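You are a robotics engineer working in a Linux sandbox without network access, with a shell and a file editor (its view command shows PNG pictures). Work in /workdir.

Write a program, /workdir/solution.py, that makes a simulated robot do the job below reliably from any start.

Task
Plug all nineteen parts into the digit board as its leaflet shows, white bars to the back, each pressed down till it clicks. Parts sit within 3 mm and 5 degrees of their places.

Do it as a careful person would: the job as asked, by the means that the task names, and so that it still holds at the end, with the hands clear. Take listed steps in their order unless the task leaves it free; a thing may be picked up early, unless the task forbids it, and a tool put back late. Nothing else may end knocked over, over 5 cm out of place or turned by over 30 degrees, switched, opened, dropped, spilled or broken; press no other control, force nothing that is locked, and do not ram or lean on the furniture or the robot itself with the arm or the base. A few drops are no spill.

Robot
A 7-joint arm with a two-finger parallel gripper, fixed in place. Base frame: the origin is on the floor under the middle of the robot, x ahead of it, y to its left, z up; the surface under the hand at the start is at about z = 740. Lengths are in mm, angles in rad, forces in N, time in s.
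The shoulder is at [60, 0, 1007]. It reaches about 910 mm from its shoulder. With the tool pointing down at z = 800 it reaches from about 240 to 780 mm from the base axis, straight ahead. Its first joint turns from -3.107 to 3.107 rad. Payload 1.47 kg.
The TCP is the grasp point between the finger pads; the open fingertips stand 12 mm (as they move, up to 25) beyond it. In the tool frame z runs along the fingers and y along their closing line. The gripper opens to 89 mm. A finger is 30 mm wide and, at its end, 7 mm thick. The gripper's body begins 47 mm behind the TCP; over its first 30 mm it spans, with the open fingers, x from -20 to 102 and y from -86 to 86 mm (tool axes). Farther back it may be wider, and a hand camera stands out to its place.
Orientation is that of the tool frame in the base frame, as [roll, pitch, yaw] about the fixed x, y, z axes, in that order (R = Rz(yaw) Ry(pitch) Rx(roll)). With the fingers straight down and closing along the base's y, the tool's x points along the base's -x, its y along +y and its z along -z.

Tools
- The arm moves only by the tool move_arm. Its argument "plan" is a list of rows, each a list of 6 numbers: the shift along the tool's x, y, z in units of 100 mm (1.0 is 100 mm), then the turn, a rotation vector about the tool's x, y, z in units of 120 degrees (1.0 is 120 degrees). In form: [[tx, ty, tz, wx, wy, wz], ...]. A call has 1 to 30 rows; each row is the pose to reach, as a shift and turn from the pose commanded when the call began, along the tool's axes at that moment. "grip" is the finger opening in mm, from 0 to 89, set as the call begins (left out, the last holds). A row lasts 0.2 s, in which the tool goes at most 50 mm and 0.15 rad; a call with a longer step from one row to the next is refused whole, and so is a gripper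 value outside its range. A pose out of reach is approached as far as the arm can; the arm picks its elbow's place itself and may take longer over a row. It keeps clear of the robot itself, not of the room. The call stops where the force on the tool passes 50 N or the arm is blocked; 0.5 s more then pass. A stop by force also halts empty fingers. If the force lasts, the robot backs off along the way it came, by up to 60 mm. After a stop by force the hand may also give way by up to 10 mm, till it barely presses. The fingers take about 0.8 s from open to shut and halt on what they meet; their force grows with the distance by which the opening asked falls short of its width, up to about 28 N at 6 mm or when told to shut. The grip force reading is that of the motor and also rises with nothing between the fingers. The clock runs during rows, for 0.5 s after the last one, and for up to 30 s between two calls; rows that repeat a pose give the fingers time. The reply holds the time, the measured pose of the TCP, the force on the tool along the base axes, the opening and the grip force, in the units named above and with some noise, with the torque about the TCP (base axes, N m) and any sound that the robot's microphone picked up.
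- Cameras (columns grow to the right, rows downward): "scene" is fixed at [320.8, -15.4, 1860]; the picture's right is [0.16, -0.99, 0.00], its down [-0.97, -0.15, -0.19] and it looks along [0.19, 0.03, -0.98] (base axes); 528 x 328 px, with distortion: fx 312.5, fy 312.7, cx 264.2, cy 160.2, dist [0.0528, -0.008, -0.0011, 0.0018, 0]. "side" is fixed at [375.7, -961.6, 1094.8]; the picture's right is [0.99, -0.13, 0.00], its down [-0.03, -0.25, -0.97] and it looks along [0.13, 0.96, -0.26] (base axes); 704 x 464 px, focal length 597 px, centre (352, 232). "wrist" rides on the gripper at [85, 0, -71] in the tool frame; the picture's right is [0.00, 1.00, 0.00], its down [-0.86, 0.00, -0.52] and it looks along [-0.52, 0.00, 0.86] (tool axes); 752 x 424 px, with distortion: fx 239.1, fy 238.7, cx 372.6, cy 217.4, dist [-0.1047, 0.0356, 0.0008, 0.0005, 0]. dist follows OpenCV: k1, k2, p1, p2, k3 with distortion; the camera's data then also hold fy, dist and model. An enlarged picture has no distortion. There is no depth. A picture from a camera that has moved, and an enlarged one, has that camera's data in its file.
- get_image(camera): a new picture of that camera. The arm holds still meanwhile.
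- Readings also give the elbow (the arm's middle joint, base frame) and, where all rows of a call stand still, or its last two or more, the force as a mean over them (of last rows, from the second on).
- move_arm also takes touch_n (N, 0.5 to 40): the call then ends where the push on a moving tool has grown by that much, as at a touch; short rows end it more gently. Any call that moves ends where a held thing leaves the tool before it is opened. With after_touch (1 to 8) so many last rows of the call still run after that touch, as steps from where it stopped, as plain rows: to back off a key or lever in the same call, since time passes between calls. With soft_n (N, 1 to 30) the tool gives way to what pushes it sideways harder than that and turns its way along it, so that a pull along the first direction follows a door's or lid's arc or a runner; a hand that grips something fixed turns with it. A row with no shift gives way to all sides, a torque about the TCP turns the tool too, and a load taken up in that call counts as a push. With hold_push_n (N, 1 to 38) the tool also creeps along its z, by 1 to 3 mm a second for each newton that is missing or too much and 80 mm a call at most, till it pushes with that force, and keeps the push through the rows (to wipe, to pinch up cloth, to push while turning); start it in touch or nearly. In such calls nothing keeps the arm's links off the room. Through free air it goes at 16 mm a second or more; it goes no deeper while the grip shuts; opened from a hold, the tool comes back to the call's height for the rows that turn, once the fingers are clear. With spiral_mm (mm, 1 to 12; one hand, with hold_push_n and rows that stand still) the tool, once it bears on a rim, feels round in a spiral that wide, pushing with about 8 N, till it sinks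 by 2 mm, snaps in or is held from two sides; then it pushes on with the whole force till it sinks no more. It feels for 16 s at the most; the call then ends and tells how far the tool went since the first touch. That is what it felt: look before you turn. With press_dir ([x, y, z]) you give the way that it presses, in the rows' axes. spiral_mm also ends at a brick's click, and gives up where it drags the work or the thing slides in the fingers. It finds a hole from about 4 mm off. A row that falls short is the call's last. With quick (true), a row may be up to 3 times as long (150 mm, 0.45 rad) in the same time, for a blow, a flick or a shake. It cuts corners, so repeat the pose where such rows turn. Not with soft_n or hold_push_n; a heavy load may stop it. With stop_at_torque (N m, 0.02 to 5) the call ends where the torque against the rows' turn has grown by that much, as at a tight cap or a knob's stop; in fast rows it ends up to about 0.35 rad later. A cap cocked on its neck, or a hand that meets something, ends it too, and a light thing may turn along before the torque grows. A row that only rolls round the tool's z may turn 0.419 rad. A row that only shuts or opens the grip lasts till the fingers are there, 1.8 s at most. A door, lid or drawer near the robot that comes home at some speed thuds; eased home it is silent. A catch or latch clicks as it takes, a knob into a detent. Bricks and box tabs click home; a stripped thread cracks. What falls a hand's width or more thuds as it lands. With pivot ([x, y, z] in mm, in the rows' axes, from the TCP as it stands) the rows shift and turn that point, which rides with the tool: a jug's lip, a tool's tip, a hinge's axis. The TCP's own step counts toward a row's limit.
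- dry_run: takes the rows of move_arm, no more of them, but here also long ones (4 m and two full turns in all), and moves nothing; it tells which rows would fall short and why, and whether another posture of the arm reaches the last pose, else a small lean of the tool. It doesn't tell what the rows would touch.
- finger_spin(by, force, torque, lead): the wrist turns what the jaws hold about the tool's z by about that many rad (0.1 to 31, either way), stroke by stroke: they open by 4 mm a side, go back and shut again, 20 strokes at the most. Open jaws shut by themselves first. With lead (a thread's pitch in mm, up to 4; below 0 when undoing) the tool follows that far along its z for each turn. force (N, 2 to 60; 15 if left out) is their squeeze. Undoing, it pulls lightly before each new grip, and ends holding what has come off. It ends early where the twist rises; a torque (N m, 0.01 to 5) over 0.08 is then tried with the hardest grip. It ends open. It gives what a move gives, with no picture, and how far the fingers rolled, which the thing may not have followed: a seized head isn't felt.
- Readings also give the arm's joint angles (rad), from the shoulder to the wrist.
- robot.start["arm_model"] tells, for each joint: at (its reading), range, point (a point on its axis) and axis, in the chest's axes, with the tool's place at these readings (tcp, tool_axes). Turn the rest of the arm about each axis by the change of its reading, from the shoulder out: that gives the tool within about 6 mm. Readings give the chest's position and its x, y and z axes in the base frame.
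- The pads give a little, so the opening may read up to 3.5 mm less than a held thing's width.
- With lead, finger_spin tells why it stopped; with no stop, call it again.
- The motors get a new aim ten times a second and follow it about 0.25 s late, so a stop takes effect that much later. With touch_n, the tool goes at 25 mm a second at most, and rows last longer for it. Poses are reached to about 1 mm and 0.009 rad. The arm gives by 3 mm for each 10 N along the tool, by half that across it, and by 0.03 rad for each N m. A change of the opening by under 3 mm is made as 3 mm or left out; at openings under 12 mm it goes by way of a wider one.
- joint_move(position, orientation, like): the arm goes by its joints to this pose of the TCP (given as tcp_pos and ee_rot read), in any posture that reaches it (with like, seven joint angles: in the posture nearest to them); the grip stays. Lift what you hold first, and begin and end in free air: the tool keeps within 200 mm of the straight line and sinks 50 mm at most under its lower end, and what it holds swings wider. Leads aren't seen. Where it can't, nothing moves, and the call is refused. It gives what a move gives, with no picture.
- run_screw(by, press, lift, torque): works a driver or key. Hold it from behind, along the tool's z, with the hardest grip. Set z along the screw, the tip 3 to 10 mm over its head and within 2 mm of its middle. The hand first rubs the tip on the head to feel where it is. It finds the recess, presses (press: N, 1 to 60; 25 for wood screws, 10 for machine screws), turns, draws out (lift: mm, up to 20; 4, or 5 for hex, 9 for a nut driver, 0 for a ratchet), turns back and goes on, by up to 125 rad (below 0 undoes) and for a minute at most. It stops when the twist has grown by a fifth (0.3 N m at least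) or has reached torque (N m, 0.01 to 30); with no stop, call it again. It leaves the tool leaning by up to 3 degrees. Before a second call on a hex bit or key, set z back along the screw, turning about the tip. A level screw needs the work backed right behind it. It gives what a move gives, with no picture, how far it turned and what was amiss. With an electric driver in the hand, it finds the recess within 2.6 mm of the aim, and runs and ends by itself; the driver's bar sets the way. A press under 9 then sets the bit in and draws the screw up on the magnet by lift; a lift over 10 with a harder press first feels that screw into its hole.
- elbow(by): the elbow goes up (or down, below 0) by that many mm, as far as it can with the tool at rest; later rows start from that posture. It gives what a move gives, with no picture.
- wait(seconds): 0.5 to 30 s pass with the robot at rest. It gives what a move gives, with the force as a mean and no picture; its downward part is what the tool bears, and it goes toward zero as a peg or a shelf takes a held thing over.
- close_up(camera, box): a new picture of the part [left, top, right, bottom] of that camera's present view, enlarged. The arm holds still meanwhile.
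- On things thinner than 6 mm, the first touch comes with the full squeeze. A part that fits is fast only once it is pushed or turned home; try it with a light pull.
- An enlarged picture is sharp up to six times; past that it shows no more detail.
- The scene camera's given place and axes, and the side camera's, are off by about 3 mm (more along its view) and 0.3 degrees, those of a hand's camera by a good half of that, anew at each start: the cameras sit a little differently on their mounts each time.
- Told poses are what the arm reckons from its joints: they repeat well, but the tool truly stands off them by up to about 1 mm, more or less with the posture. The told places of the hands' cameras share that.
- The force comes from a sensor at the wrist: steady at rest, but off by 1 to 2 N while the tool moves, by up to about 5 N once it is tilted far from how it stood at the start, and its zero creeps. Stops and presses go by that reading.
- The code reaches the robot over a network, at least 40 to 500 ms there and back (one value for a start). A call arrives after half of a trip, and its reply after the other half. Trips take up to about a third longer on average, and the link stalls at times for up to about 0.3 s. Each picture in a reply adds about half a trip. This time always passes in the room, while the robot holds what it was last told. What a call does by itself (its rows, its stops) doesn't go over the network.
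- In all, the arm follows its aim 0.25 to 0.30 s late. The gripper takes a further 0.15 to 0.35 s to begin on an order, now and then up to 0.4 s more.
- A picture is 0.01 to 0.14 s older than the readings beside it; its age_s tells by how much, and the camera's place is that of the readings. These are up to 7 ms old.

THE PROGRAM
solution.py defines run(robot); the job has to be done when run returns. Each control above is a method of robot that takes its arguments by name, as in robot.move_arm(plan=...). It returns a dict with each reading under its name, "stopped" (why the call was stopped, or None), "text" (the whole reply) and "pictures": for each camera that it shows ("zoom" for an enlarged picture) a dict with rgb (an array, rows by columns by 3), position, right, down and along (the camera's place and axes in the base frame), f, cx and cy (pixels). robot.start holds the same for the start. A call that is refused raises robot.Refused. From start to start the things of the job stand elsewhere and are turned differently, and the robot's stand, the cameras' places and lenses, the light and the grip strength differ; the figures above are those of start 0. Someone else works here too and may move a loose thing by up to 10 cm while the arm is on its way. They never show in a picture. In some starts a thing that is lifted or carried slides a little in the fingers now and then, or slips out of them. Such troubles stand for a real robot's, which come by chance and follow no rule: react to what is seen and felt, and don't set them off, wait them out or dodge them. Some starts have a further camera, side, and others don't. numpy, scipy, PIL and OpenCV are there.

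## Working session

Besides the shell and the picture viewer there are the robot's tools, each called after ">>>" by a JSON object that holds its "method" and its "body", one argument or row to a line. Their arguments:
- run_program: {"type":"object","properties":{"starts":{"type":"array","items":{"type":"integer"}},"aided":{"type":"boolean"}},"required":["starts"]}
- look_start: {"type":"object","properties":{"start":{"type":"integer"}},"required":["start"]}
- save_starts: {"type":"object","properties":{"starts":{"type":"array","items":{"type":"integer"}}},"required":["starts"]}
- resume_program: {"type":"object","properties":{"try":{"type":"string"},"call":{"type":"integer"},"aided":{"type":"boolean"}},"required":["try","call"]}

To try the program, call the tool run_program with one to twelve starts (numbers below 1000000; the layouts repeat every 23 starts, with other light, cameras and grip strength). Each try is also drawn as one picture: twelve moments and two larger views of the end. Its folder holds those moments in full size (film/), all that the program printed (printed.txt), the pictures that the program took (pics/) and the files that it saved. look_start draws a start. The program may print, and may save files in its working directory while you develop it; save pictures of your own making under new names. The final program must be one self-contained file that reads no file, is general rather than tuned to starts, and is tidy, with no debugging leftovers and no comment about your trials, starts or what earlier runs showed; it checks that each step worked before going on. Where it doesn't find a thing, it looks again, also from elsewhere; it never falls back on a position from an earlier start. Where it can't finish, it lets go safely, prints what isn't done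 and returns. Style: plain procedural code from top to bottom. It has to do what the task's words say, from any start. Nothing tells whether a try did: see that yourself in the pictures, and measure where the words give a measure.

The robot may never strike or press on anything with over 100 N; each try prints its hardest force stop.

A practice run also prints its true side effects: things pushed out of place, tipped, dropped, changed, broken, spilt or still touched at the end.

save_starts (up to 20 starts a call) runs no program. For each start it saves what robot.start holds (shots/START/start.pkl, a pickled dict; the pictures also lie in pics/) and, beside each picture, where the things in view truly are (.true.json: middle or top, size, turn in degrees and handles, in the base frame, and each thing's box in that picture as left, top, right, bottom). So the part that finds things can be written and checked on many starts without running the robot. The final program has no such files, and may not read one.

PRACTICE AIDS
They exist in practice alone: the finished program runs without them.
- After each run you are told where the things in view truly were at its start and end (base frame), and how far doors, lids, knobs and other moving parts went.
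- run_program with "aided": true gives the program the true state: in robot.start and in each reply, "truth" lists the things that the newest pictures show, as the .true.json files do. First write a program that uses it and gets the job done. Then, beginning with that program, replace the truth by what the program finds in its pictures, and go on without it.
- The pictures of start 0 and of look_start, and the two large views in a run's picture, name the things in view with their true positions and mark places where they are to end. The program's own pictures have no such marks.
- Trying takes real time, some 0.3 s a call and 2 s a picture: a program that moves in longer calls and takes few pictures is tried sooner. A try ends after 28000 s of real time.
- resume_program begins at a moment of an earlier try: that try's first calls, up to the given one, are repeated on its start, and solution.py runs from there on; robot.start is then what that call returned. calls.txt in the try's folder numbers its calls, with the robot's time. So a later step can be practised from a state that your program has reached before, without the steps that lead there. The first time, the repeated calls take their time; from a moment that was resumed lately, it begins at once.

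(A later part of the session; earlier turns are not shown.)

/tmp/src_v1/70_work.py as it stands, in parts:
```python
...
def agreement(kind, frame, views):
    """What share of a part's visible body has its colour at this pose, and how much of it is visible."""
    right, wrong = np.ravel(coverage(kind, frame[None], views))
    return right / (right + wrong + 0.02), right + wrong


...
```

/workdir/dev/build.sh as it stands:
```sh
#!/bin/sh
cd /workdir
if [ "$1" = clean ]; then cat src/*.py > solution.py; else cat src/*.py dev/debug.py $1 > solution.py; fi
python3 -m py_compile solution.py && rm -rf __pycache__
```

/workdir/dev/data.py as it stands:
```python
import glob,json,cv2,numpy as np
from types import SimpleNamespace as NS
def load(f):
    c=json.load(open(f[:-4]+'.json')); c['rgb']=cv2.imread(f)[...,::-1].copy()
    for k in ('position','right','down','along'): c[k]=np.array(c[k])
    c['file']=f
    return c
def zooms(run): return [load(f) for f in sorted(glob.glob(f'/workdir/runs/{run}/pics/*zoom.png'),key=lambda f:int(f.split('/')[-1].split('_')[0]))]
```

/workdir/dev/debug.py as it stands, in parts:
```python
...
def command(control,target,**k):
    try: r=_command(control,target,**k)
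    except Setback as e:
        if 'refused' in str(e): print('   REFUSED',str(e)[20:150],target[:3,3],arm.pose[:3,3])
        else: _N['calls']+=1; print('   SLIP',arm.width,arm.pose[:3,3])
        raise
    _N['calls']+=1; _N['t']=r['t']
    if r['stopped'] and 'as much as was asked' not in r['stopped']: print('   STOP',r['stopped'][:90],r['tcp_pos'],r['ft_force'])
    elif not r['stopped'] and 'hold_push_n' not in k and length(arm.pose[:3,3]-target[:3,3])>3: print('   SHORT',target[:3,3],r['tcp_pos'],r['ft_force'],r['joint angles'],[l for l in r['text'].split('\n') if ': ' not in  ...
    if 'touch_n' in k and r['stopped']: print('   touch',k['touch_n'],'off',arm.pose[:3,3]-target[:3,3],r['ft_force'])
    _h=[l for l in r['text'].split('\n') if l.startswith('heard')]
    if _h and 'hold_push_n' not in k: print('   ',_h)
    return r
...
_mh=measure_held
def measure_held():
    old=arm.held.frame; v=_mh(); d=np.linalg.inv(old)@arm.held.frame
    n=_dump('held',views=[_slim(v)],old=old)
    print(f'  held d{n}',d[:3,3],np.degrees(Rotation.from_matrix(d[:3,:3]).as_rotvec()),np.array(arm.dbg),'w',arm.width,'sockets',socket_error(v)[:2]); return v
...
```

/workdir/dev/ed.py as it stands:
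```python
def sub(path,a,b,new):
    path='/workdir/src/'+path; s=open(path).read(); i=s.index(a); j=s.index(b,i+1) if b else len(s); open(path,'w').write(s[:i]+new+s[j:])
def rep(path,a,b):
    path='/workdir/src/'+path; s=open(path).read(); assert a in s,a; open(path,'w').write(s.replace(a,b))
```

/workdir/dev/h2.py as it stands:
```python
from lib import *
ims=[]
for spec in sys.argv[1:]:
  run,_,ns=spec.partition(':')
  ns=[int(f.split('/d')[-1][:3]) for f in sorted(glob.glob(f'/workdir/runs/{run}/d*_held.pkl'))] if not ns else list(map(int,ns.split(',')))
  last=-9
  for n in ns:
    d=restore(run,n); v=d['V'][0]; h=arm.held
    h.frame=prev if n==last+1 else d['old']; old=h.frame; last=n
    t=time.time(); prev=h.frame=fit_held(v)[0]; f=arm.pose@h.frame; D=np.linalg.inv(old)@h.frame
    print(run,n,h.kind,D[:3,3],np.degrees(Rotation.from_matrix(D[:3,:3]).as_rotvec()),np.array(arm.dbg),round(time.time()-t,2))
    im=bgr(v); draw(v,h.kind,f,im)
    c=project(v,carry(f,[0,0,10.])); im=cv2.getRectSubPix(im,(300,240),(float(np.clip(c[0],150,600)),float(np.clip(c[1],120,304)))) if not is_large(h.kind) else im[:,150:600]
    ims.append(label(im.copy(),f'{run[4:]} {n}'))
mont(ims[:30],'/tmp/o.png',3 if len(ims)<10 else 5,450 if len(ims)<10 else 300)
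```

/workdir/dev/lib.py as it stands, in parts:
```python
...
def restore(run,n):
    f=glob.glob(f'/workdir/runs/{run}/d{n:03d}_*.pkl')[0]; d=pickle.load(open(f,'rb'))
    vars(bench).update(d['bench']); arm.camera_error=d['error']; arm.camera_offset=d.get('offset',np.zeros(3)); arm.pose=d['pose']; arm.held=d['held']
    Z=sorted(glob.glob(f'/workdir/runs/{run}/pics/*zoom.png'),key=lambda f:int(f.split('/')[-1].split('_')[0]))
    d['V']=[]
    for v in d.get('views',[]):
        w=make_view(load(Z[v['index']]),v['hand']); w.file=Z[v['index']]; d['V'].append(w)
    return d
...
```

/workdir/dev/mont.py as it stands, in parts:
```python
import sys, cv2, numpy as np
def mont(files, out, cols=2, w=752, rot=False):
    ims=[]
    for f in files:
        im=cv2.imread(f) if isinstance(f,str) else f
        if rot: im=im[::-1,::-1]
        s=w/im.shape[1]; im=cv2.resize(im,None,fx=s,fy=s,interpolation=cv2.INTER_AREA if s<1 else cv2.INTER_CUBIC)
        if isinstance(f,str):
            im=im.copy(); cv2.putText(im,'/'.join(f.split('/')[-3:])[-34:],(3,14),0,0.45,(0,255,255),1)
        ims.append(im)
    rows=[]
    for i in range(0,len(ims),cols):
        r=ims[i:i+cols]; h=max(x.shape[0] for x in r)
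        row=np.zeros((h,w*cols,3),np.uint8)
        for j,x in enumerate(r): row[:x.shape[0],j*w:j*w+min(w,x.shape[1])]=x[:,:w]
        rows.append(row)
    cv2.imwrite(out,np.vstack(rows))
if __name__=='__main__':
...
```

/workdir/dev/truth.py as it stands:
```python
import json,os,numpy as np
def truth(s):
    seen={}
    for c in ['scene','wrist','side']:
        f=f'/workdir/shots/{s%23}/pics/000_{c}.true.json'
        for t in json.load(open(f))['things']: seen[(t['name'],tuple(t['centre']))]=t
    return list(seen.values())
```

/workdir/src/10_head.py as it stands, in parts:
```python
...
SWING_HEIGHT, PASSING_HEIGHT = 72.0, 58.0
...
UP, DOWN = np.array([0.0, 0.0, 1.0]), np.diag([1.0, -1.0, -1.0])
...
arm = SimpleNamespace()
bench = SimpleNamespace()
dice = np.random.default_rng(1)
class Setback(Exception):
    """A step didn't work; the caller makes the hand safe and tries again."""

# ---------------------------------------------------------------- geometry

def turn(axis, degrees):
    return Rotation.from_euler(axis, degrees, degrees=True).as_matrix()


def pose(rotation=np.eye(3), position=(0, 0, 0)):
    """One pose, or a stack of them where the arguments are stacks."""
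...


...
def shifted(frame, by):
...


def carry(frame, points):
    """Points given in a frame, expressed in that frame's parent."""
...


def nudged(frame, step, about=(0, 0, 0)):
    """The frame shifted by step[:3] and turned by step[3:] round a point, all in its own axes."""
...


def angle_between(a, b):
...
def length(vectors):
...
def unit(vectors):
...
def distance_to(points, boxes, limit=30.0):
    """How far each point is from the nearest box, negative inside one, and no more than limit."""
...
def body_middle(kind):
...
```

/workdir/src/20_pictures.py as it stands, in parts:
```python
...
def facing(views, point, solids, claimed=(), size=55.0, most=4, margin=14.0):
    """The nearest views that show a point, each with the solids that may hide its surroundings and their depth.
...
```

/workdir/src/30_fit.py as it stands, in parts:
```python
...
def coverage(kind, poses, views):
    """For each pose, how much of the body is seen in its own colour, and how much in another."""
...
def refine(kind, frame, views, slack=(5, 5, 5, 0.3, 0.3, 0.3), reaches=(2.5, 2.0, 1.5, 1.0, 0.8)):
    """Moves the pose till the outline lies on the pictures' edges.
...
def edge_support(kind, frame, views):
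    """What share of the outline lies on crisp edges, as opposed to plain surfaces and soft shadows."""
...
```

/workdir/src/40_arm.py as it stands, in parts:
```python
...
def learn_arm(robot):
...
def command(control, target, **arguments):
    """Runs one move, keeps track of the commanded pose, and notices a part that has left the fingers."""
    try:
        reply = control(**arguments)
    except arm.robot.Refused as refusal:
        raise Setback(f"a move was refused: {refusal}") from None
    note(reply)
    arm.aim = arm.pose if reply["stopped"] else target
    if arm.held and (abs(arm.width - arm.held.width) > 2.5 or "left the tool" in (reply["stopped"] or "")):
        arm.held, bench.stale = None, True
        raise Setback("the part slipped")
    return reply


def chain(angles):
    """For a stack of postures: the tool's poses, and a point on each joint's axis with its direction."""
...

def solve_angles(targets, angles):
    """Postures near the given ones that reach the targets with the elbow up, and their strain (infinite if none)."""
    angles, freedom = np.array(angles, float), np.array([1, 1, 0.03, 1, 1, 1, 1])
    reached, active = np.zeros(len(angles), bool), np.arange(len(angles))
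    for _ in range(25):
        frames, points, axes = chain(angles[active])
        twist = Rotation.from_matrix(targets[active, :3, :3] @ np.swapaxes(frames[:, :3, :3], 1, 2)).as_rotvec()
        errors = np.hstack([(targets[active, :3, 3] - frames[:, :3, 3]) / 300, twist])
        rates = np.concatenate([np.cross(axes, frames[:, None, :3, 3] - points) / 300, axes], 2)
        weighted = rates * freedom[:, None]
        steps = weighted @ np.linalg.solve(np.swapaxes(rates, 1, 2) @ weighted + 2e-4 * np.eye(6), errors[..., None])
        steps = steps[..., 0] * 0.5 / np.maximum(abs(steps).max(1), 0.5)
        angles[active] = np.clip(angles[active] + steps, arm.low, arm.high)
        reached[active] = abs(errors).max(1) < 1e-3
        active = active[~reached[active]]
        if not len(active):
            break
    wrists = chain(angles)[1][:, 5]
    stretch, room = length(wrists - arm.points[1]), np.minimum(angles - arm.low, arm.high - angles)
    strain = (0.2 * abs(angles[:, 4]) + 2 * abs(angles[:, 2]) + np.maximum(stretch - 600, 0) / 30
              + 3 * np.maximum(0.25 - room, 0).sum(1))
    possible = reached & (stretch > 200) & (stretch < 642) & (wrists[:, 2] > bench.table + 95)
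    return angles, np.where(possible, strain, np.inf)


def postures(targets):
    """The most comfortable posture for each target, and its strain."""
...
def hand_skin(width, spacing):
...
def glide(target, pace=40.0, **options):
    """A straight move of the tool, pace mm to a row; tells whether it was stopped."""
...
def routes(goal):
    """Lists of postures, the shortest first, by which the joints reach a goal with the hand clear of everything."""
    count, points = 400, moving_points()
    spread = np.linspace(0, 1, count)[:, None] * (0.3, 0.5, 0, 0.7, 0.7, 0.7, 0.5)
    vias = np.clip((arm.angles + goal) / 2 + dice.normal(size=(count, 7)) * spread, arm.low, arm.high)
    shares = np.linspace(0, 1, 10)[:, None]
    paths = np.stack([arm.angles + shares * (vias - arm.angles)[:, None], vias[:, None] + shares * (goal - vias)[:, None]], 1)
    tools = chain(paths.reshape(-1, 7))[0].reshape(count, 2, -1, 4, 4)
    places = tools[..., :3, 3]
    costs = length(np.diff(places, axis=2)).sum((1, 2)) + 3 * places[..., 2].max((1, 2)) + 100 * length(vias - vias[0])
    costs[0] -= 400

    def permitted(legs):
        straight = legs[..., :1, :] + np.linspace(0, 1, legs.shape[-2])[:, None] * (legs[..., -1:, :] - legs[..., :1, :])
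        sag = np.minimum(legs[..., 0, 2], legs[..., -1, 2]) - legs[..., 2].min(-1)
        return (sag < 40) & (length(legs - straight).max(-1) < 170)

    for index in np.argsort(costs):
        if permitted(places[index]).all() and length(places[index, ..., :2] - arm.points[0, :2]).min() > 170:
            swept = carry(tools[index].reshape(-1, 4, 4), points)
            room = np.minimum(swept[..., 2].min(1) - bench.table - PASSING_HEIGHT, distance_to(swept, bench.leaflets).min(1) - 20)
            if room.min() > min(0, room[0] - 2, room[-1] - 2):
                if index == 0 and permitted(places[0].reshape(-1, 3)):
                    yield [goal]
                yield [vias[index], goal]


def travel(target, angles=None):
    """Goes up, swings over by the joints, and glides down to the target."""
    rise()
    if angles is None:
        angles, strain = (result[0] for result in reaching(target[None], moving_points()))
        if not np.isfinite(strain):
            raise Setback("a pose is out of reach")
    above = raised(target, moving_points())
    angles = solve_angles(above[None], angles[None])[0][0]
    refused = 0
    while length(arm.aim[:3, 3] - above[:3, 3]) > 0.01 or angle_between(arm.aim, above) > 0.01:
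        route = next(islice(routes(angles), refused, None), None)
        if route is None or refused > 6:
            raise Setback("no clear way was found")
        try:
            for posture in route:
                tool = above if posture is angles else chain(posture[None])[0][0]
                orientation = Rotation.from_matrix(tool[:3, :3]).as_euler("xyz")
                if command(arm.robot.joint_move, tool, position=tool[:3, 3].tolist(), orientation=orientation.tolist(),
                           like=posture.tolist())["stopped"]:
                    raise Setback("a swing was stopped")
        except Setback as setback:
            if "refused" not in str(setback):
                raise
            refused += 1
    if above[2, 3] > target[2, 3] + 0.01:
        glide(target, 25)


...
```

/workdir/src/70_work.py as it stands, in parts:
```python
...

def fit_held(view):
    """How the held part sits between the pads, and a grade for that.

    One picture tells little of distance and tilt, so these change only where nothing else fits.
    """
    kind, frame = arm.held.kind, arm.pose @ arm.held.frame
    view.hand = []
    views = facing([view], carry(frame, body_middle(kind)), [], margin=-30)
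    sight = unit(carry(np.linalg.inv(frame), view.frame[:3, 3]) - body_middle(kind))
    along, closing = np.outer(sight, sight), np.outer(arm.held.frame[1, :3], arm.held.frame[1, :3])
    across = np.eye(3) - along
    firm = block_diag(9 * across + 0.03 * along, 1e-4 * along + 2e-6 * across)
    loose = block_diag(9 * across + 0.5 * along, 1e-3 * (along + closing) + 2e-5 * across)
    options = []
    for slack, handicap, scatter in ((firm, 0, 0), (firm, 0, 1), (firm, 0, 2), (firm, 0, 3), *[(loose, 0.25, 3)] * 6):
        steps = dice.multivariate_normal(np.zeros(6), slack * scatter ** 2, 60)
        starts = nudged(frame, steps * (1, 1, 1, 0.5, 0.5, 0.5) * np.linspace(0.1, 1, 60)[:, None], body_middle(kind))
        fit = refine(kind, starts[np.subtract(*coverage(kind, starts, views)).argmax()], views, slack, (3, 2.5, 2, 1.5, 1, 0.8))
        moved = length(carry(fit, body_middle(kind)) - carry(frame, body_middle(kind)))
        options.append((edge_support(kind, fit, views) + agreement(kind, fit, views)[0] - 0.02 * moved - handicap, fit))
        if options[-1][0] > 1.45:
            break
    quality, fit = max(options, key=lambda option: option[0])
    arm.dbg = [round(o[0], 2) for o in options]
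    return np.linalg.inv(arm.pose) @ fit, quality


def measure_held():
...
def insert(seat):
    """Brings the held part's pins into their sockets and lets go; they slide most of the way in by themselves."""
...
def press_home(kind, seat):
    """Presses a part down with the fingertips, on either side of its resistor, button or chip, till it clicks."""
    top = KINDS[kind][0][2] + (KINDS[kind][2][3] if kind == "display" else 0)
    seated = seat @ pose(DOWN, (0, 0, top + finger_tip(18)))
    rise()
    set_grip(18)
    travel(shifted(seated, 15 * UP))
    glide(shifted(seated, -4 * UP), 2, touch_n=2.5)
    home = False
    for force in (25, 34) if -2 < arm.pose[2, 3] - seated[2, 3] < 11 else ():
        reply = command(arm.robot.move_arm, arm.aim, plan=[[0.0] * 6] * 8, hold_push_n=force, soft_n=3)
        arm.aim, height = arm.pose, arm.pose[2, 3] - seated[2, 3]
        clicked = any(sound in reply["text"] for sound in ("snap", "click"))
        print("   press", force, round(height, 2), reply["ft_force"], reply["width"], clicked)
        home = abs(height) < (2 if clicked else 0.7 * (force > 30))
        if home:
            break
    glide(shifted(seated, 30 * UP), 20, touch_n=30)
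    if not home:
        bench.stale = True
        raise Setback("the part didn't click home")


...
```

View /tmp/o.png

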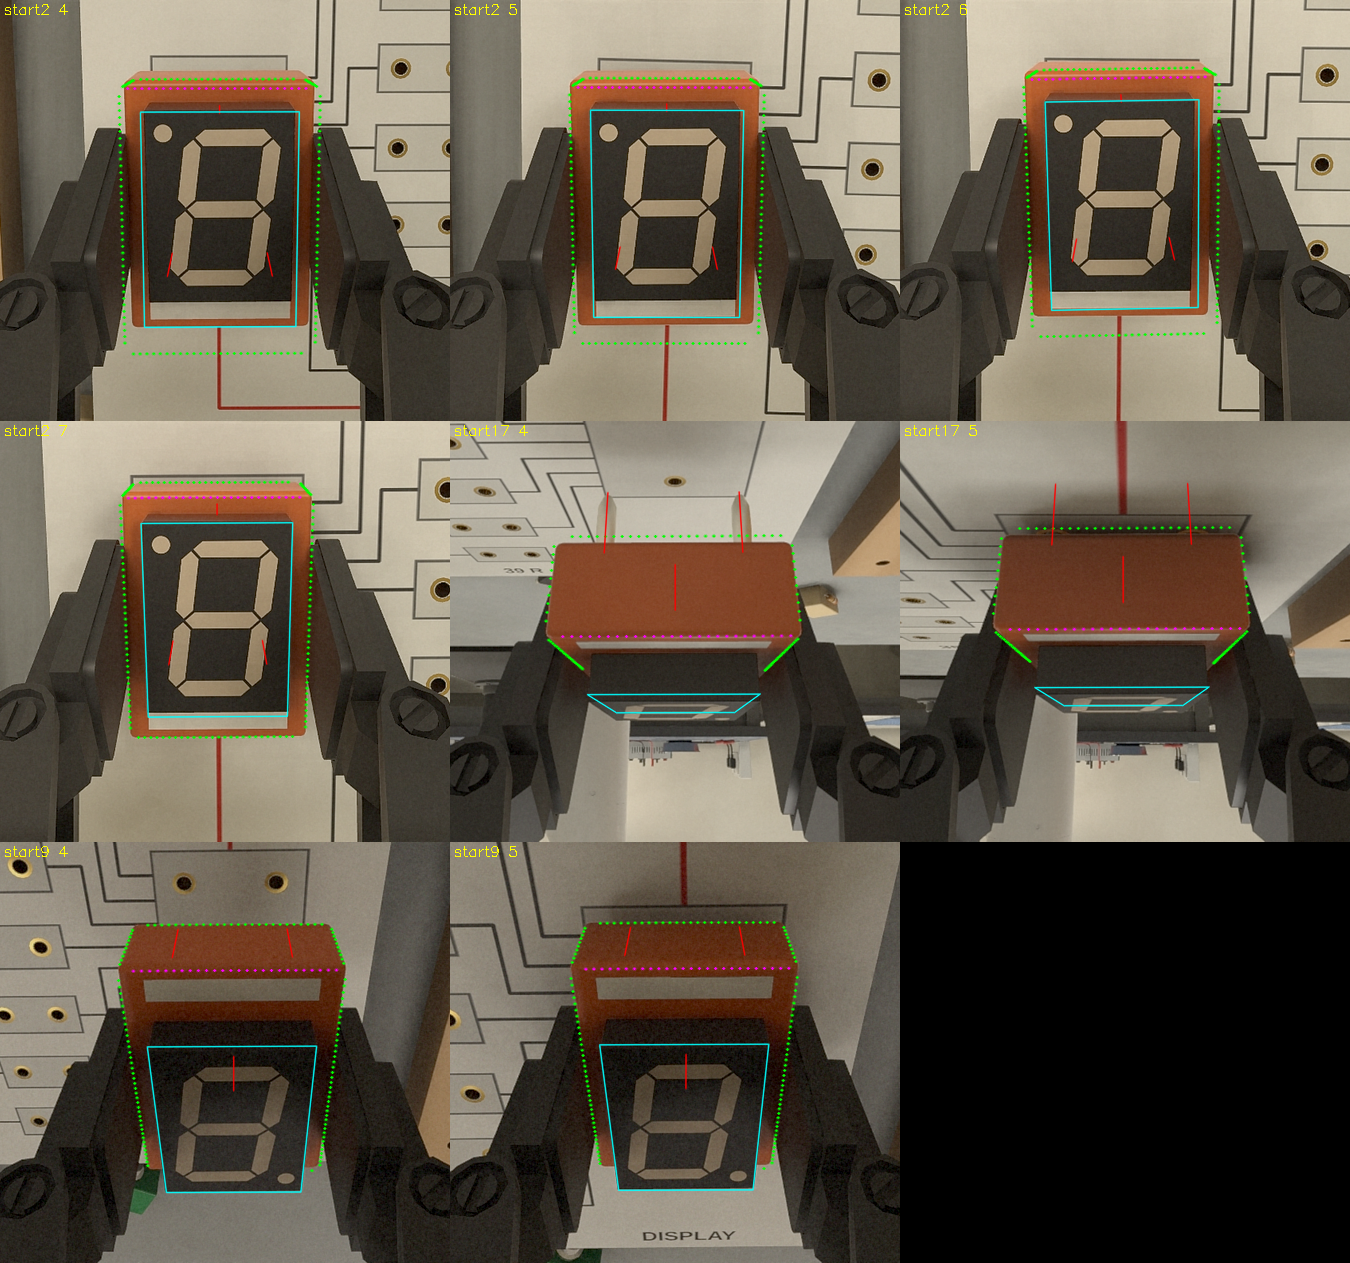

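```bash
cd /workdir/dev; cat p1.py; cat > /tmp/t.py <<'E'
import sys; sys.path.insert(0,'/workdir/dev')
from lib import *
st=pickle.load(open('/workdir/shots/2/start.pkl','rb'))
learn_arm(SimpleNamespace(start=st)); print(arm.low,arm.high); print(arm.points)
for run in ('017_start2','017_start9'):
  d=restore(run,1)
  for v in d['views'][:5]:
    a,s=postures(v['tool'][None]); P=chain(a)[1][0]; H=carry(v['tool'],hand_skin(89,30))
    print(v['tool'][:3,3].round(),v['tool'][:3,2],a[0],s,length(P[5]-P[1]).round(),length(H[:,:2]-P[0,:2]).min().round())
for p in [(267.56,-86.67,1001.65),(288.56,-134.36,1013.9),(263.96,-116.83,1002.01)]:
    T=pose(turn('z',np.degrees(np.arctan2(p[1],p[0]-60)))@turn('y',-15)@DOWN,p)
    a,s=postures(T[None]); P=chain(a)[1][0]; H=carry(T,hand_skin(89,30))
    print(p,a[0],s,length(P[5]-P[1]).round(),length(H[:,:2]-P[0,:2]).min().round())
E
OMP_NUM_THREADS=1 python3 /tmp/t.py
```

```text
from lib import *
import pickle
class R: start=pickle.load(open('/workdir/shots/0/start.pkl','rb'))
learn_arm(R)
for n in (39,43,37):
    d=restore('016_start0',n); arm.angles=d['angles']; r=plan_move(d['part'],d['seat']); g=r.grasp
    t=r.goal@np.linalg.inv(g.held)
    print(n,r.cost,'pick',g.tool[:3,3],g.tool[:3,2],g.tool[:3,0],g.angles,'plug',t[:3,3],t[:3,2],t[:3,0],reaching(t[None],finger_skin(32,50)))
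    print([ (b[0][:3,3],b[1],b[2],np.degrees(np.arctan2(b[0][1,0],b[0][0,0]))) for b in bench.leaflets])
[-2.9  -1.87 -2.9   0.1  -2.9  -1.51 -2.9 ] [2.9  1.91 2.9  3.01 2.9  2.96 2.9 ]
[[  60.      0.02 1007.1 ]
 [  60.      0.02 1007.1 ]
 [  38.09   26.82 1298.1 ]
 [  70.71  -13.87 1304.2 ]
 [ 289.82 -288.18 1309.3 ]
 [ 289.82 -288.18 1309.3 ]
 [ 337.24 -347.57 1212.3 ]]
[ 294. -322. 1002.] [ 0.05 -0.07 -1.  ] [-0.94 -0.33  0.    2.29 -0.    1.09  0.  ] [0.] 382.0 332.0
[ 287.  -58. 1002.] [ 0.06 -0.07 -1.  ] [-0.2  -0.96  0.    2.68 -0.06  1.35  0.64] [0.01] 274.0 156.0
[ 262.  148. 1002.] [ 0.09  0.   -1.  ] [ 0.68 -0.88  0.    2.65 -0.06  1.31  0.63] [0.01] 283.0 173.0
[428. 256. 989.] [ 0.26  0.03 -0.97] [ 0.66 -0.24  0.    2.3  -0.18  0.87  0.65] [0.04] 379.0 330.0
[432.  35. 989.] [ 0.24 -0.1  -0.96] [ 0.16 -0.51  0.    2.53 -0.18  0.91  0.68] [0.04] 318.0 254.0
[ 267.   66. 1003.] [ 0.08  0.02 -1.  ] [ 0.31 -1.05  0.    2.72 -0.    1.39  0.01] [0.] 264.0 151.0
[302. 309. 991.] [ 0.16  0.2  -0.97] [ 0.91 -0.47  0.    2.5  -0.    0.86  0.01] [0.] 327.0 283.0
[450. 421. 991.] [ 0.17  0.19 -0.97] [ 0.82  0.15 -0.    1.88  0.    0.86  0.01] [0.] 481.0 463.0
[435. 185. 990.] [ 0.23  0.12 -0.97] [ 0.46 -0.38  0.    2.43  0.    0.83  0.01] [0.] 346.0 307.0
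[428. -32. 991.] [ 0.26 -0.02 -0.97] [-0.09 -0.56 -0.    2.56  0.01  0.88 -0.  ] [0.] 308.0 259.0
(267.56, -86.67, 1001.65) [-0.4  -1.22  0.    2.83 -0.    1.27 -0.  ] [0.22] 231.0 115.0
(288.56, -134.36, 1013.9) [-0.53 -1.02  0.    2.74 -0.    1.16 -0.  ] [0.] 259.0 155.0
(263.96, -116.83, 1002.01) [-0.52 -1.17  0.    2.82 -0.    1.23 -0.  ] [0.18] 235.0 125.0
```

```bash
cd /workdir; cat > /tmp/e.py <<'E'
import sys; sys.path.insert(0,'/workdir/dev')
from ed import *
sub('70_work.py','def fit_held','def measure_held','''def fit_held(view):
    """How the held part sits between the pads, and a grade for that.

    One picture tells little of distance and tilt, so a slide along the pads has to fit clearly better to count.
    """
    kind, frame = arm.held.kind, arm.pose @ arm.held.frame
    middle, view.hand = body_middle(kind), []
    views = facing([view], carry(frame, middle), [], margin=-30)
    sight = unit(carry(np.linalg.inv(frame), view.frame[:3, 3]) - middle)
    along, closing = np.outer(sight, sight), np.outer(arm.held.frame[1, :3], arm.held.frame[1, :3])
    across = np.eye(3) - along
    firm = block_diag(4 * across + 0.03 * along, 1e-4 * along + 2e-6 * across)
    slid = block_diag(16 * np.eye(3) - 15 * closing, 2e-5 * np.eye(3) + 1e-2 * closing)
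    options = []
    for slack, scatter in [(firm, 0), (firm, 1), (firm, 2), (slid, 0)] + [(slid, 1)] * 14:
        start = nudged(frame, scatter * dice.multivariate_normal(np.zeros(6), slack) * (slack is slid), middle)
        starts = nudged(start, scatter * dice.multivariate_normal(np.zeros(6), firm, 40), middle)
        fit = refine(kind, starts[np.subtract(*coverage(kind, starts, views)).argmax()], views, slack, (3, 2.5, 2, 1.5, 1, 0.8))
        moved = length(carry(fit, middle) - carry(frame, middle)) + 0.5 * angle_between(fit, frame)
        grade = edge_support(kind, fit, views) + agreement(kind, fit, views)[0]
        options.append((grade - 0.007 * moved - 0.06 * (slack is slid), fit))
    quality, fit = max(options, key=lambda option: option[0])
    arm.dbg = [max(o[0] for o in options[:3]), options[3][0], *sorted(o[0] for o in options[4:])[-3:]]
    return np.linalg.inv(arm.pose) @ fit, quality


''')
rep('40_arm.py','''    arm.aim = arm.pose if reply["stopped"] else target
''','''    arm.aim = arm.pose if reply["stopped"] or length(arm.pose[:3, 3] - target[:3, 3]) > 1.5 else target
''')
rep('40_arm.py','''    wrists = chain(angles)[1][:, 5]
    stretch, room = length(wrists - arm.points[1]), np.minimum(angles - arm.low, arm.high - angles)
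    strain = (0.2 * abs(angles[:, 4]) + 2 * abs(angles[:, 2]) + np.maximum(stretch - 600, 0) / 30
              + 3 * np.maximum(0.25 - room, 0).sum(1))
    possible = reached & (stretch > 200) & (stretch < 642) & (wrists[:, 2] > bench.table + 95)
''','''    frames, points, _ = chain(angles)
    stretch, room = length(points[:, 5] - arm.points[1]), np.minimum(angles - arm.low, arm.high - angles)
    leeway = np.minimum(from_stand(carry(frames, hand_skin(50, 300))).min(1), stretch - 60)
    strain = (0.2 * abs(angles[:, 4]) + 2 * abs(angles[:, 2]) + 3 * np.maximum(0.25 - room, 0).sum(1)
              + np.maximum(stretch - 600, 0) / 30 + np.maximum(215 - leeway, 0) / 25)
    possible = reached & (leeway > 160) & (stretch < 642) & (points[:, 5, 2] > bench.table + 95)
''')
rep('40_arm.py','''def solve_angles(''','''def from_stand(points):
    return length(points[..., :2] - arm.points[0, :2])


def solve_angles(''')
rep('40_arm.py','''        if permitted(places[index]).all() and length(places[index, ..., :2] - arm.points[0, :2]).min() > 170:
            swept = carry(tools[index].reshape(-1, 4, 4), points)
            room = np.minimum(swept[..., 2].min(1) - bench.table - PASSING_HEIGHT, distance_to(swept, bench.leaflets).min(1) - 20)
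''','''        if permitted(places[index]).all():
            swept = carry(tools[index].reshape(-1, 4, 4), points)
            room = np.min([swept[..., 2] - bench.table - PASSING_HEIGHT, distance_to(swept, bench.leaflets) - 20,
                           from_stand(swept) - 160], (0, 2))
''')
rep('40_arm.py','''    while length(arm.aim[:3, 3] - above[:3, 3]) > 0.01 or angle_between(arm.aim, above) > 0.01:
        route = next(islice(routes(angles), refused, None), None)
        if route is None or refused > 6:
            raise Setback("no clear way was found")
        try:
            for posture in route:
                tool = above if posture is angles else chain(posture[None])[0][0]
                orientation = Rotation.from_matrix(tool[:3, :3]).as_euler("xyz")
                if command(arm.robot.joint_move, tool, position=tool[:3, 3].tolist(), orientation=orientation.tolist(),
                           like=posture.tolist())["stopped"]:
                    raise Setback("a swing was stopped")
        except Setback as setback:
            if "refused" not in str(setback):
                raise
            refused += 1
    if above[2, 3] > target[2, 3] + 0.01:
''','''    if length(arm.aim[:3, 3] - above[:3, 3]) + angle_between(arm.aim, above) > 0.1:
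        swing(above, angles)
    if above[2, 3] > target[2, 3] + 0.01:
''')
rep('40_arm.py','''    refused = 0
''','')
rep('40_arm.py','''def travel(target''','''def swing(target, angles):
    """Moves by the joints to a pose in free air; where the arm refuses a way, it tries others, also from higher up."""
    for attempt in range(8):
        route = next(islice(routes(angles), attempt ** 2, None), [])
        try:
            for posture in route:
                tool = target if posture is angles else chain(posture[None])[0][0]
                place, orientation = tool[:3, 3].tolist(), Rotation.from_matrix(tool[:3, :3]).as_euler("xyz").tolist()
                if command(arm.robot.joint_move, tool, position=place, orientation=orientation, like=posture.tolist())["stopped"]:
                    raise Setback("a swing was stopped")
            if route:
                return
        except Refusal:
            pass
        if attempt in (3, 5):
            outward = unit(np.r_[arm.aim[:2, 3] - arm.points[0, :2], 0]) * np.clip(380 - from_stand(arm.aim[:3, 3]), -40, 60)
            glide(shifted(arm.aim, outward + 40 * UP))
    raise Setback("no clear way was found")


def travel(target''')
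rep('40_arm.py','raise Setback(f"a move was refused: {refusal}") from None','raise Refusal(f"a move was refused: {refusal}") from None')
rep('10_head.py','''

# ---------------------------------------------------------------- geometry''','''

class Refusal(Setback):
    """The robot wouldn't begin a move."""


# ---------------------------------------------------------------- geometry''')
rep('70_work.py','''        arm.aim, height = arm.pose, arm.pose[2, 3] - seated[2, 3]
''','''        height = arm.pose[2, 3] - seated[2, 3]
''')
rep('70_work.py','''    glide(shifted(seated, 30 * UP), 20, touch_n=30)
''','''    command(arm.robot.move_arm, shifted(arm.aim, 50 * UP), plan=[[0, 0, -0.1 * k, 0, 0, 0] for k in (1, 2, 3, 5)])
''')
E
python3 /tmp/e.py; sed -i "s/print('   REFUSED',str(e)\[20:150\],target\[:3,3\],arm.pose\[:3,3\])/print('   REFUSED',str(e)[20:60],target[:3,3].round(),np.array(k.get('like',[])),'from',arm.pose[:3,3].round(),arm.angles)/" dev/debug.py
cd dev; OMP_NUM_THREADS=1 python3 h2.py 017_start2 017_start17 017_start9 016_start0
```

```text
017_start2 4 display [-0.61  0.52 -6.87] [0.18 0.91 0.03] [1.37 1.53 1.5  1.53 1.55] 0.58
017_start2 5 display [ 0.97 -1.06  2.88] [-0.04 -0.09 -0.02] [1.43 1.51 1.37 1.49 1.55] 0.48
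017_start2 6 display [ 0.26  0.33 -0.58] [-0.11 -0.13  0.12] [1.62 1.58 1.58 1.59 1.61] 0.48
017_start2 7 display [0.03 0.35 0.04] [-0.    0.01 -0.  ] [1.72 1.6  1.6  1.61 1.62] 0.48
017_start2 11 decoder [-0.37 -0.45  0.05] [-0.17  0.   -0.44] [1.64 1.45 1.51 1.55 1.57] 0.53
017_start2 12 decoder [0.07 0.31 0.01] [0.02 0.01 0.06] [1.82 1.72 1.73 1.74 1.74] 0.49
017_start17 4 display [-3.43 -0.11  0.78] [-0.16  0.6  -0.06] [1.43 1.47 1.45 1.46 1.47] 0.55
017_start17 5 display [ 0.2   0.04 -0.9 ] [0.66 0.06 0.18] [1.6  1.54 1.47 1.49 1.53] 0.47
017_start17 9 decoder [-0.68 -0.39  0.34] [-0.22  0.01 -0.41] [1.9  1.83 1.83 1.83 1.83] 0.54
017_start17 10 decoder [0.19 0.04 0.06] [-0.07 -0.4   0.21] [1.87 1.83 1.82 1.83 1.83] 0.44
017_start9 4 display [-0.52  0.32  0.39] [-0.04 -0.01 -0.05] [1.6  1.51 1.51 1.51 1.55] 0.43
017_start9 5 display [ 0.35 -0.37  0.33] [ 0.03 -0.24  0.08] [1.58 1.56 1.54 1.54 1.56] 0.46
017_start9 9 decoder [-0.08  0.17 -1.03] [-0.03  1.87 -0.06] [1.79 1.79 1.79 1.8  1.8 ] 0.48
017_start9 10 decoder [-0.2   0.2   0.05] [-0.03 -0.01 -0.07] [1.85 1.79 1.79 1.79 1.79] 0.45
016_start0 4 display [-0.31 -1.76 -5.09] [ 0.54 -0.7   0.26] [1.37 1.1  1.57 1.57 1.59] 0.47
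016_start0 7 decoder [-0.89  0.57 -1.76] [1.9  0.08 0.12] [1.73 1.75 1.75 1.75 1.75] 0.44
016_start0 12 beige [-0.56 -1.15 -4.68] [ 0.05 -0.21  0.17] [1.58 1.61 1.64 1.64 1.66] 0.39
016_start0 22 beige [-2.71  2.87 -2.05] [0.2  1.95 0.65] [1.36 1.18 1.37 1.37 1.38] 0.34
016_start0 23 beige [ 0.42 -0.14 -1.73] [-0.5  -9.89  0.35] [1.45 1.32 1.36 1.39 1.53] 0.33
016_start0 24 beige [ 0.03 -1.17  0.91] [-0.05  0.05 -0.04] [1.48 1.4  1.37 1.38 1.45] 0.37
016_start0 25 beige [-0.02  0.14 -0.69] [-0.26  0.11 -0.12] [1.44 1.25 1.33 1.4  1.43] 0.64
016_start0 26 beige [-0.5   0.19  1.41] [-0.39  8.95 -0.04] [1.42 1.45 1.47 1.5  1.5 ] 0.69
016_start0 27 beige [-0.04 -0.51  0.17] [ 0.24 -0.01  0.05] [1.6  1.55 1.5  1.52 1.55] 0.71
016_start0 28 beige [ 0.12  0.03 -0.07] [-0.47 -0.04 -0.11] [1.48 1.41 1.43 1.44 1.46] 0.51
016_start0 31 beige [ 0.91  0.85 -3.85] [-0.05  3.72  0.61] [1.26 1.2  1.28 1.31 1.34] 0.53
016_start0 52 beige [-0.75 -1.17 -3.19] [ 0.71  1.2  -0.54] [1.67 1.61 1.66 1.67 1.68] 0.38
016_start0 72 beige [ 0.52  2.17 -0.42] [ 0.34 -0.21  1.41] [1.58 1.49 1.56 1.56 1.58] 0.36
016_start0 73 beige [-0.53  0.48  0.06] [-0.28  0.01 -0.72] [1.64 1.54 1.57 1.58 1.6 ] 0.36
016_start0 74 beige [-4.92 -3.95 10.4 ] [-0.71 -6.42 -0.29] [0.64 0.54 0.69 0.72 0.72] 0.6
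016_start0 78 beige [ 0.19 -1.74 -2.19] [ 0.5  -0.01 -0.61] [1.63 1.51 1.63 1.63 1.65] 0.37
016_start0 83 beige [-0.43 -1.99 -0.25] [ 0.1  -0.06 -0.4 ] [1.64 1.49 1.56 1.56 1.57] 0.37
016_start0 95 beige [-3.87  1.68 -2.89] [ 0.26  0.23 -0.1 ] [1.51 1.29 1.58 1.6  1.62] 0.38
016_start0 102 beige [ 0.66  1.2  -0.3 ] [-0.1   0.   -0.25] [1.63 1.58 1.6  1.61 1.61] 0.38
016_start0 103 beige [-0.63  0.48 -0.19] [-0.13 -0.06 -0.02] [1.67 1.57 1.62 1.62 1.62] 0.38
016_start0 108 beige [-1.28  1.42  0.24] [-0.55  1.08 -0.02] [1.68 1.63 1.67 1.68 1.68] 0.4
016_start0 143 beige [ 0.07 -1.82 -6.35] [ 0.35  1.25 -0.17] [1.54 1.48 1.53 1.56 1.59] 0.37
016_start0 148 green [-6.74  2.    1.52] [ 0.22  1.59 -0.02] [1.6  1.7  1.7  1.7  1.71] 0.34
016_start0 149 green [-0.14 -0.04  0.8 ] [-0.8  -0.01 -0.07] [1.81 1.77 1.76 1.77 1.77] 0.33
016_start0 150 green [-0.15 -0.31 -0.86] [-0.15  0.07  0.05] [1.79 1.73 1.74 1.74 1.75] 0.33
016_start0 151 green [-0.05 -0.02 -0.04] [-0.09 -0.01 -0.01] [1.82 1.77 1.76 1.77 1.77] 0.32
016_start0 152 green [-0.12  0.09  0.73] [ 0.   -0.01  0.  ] [1.78 1.72 1.73 1.73 1.73] 0.34
016_start0 153 green [-0.25 -0.08  0.  ] [0.44 0.1  0.02] [1.82 1.75 1.75 1.75 1.75] 0.39
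016_start0 161 green [-1.75  2.02 -0.92] [0.5  6.66 0.35] [1.53 1.73 1.72 1.72 1.73] 0.38
```

View /tmp/o.png

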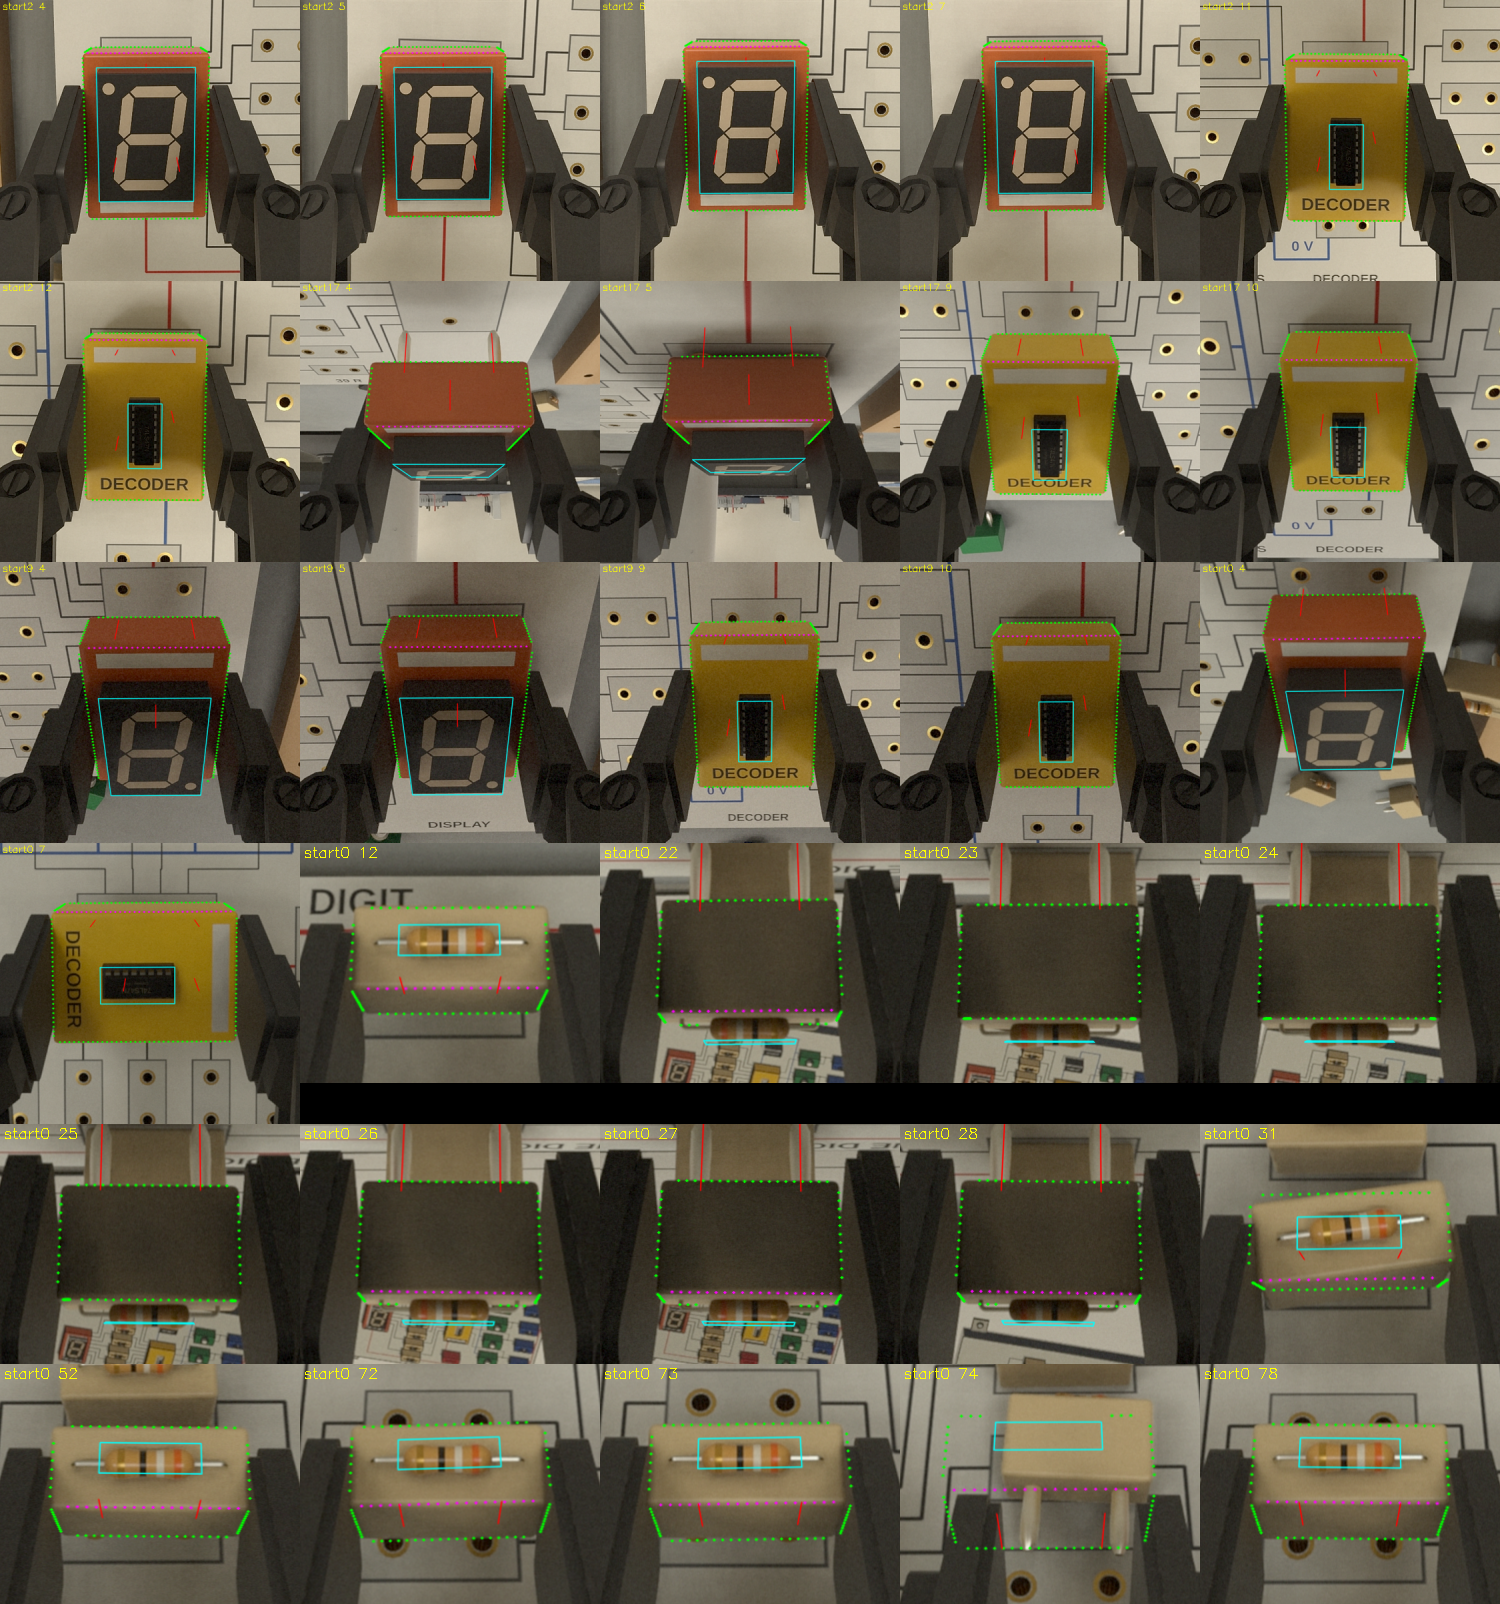

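```bash
cd /workdir; sh dev/build.sh
```

```text
(no output)
```

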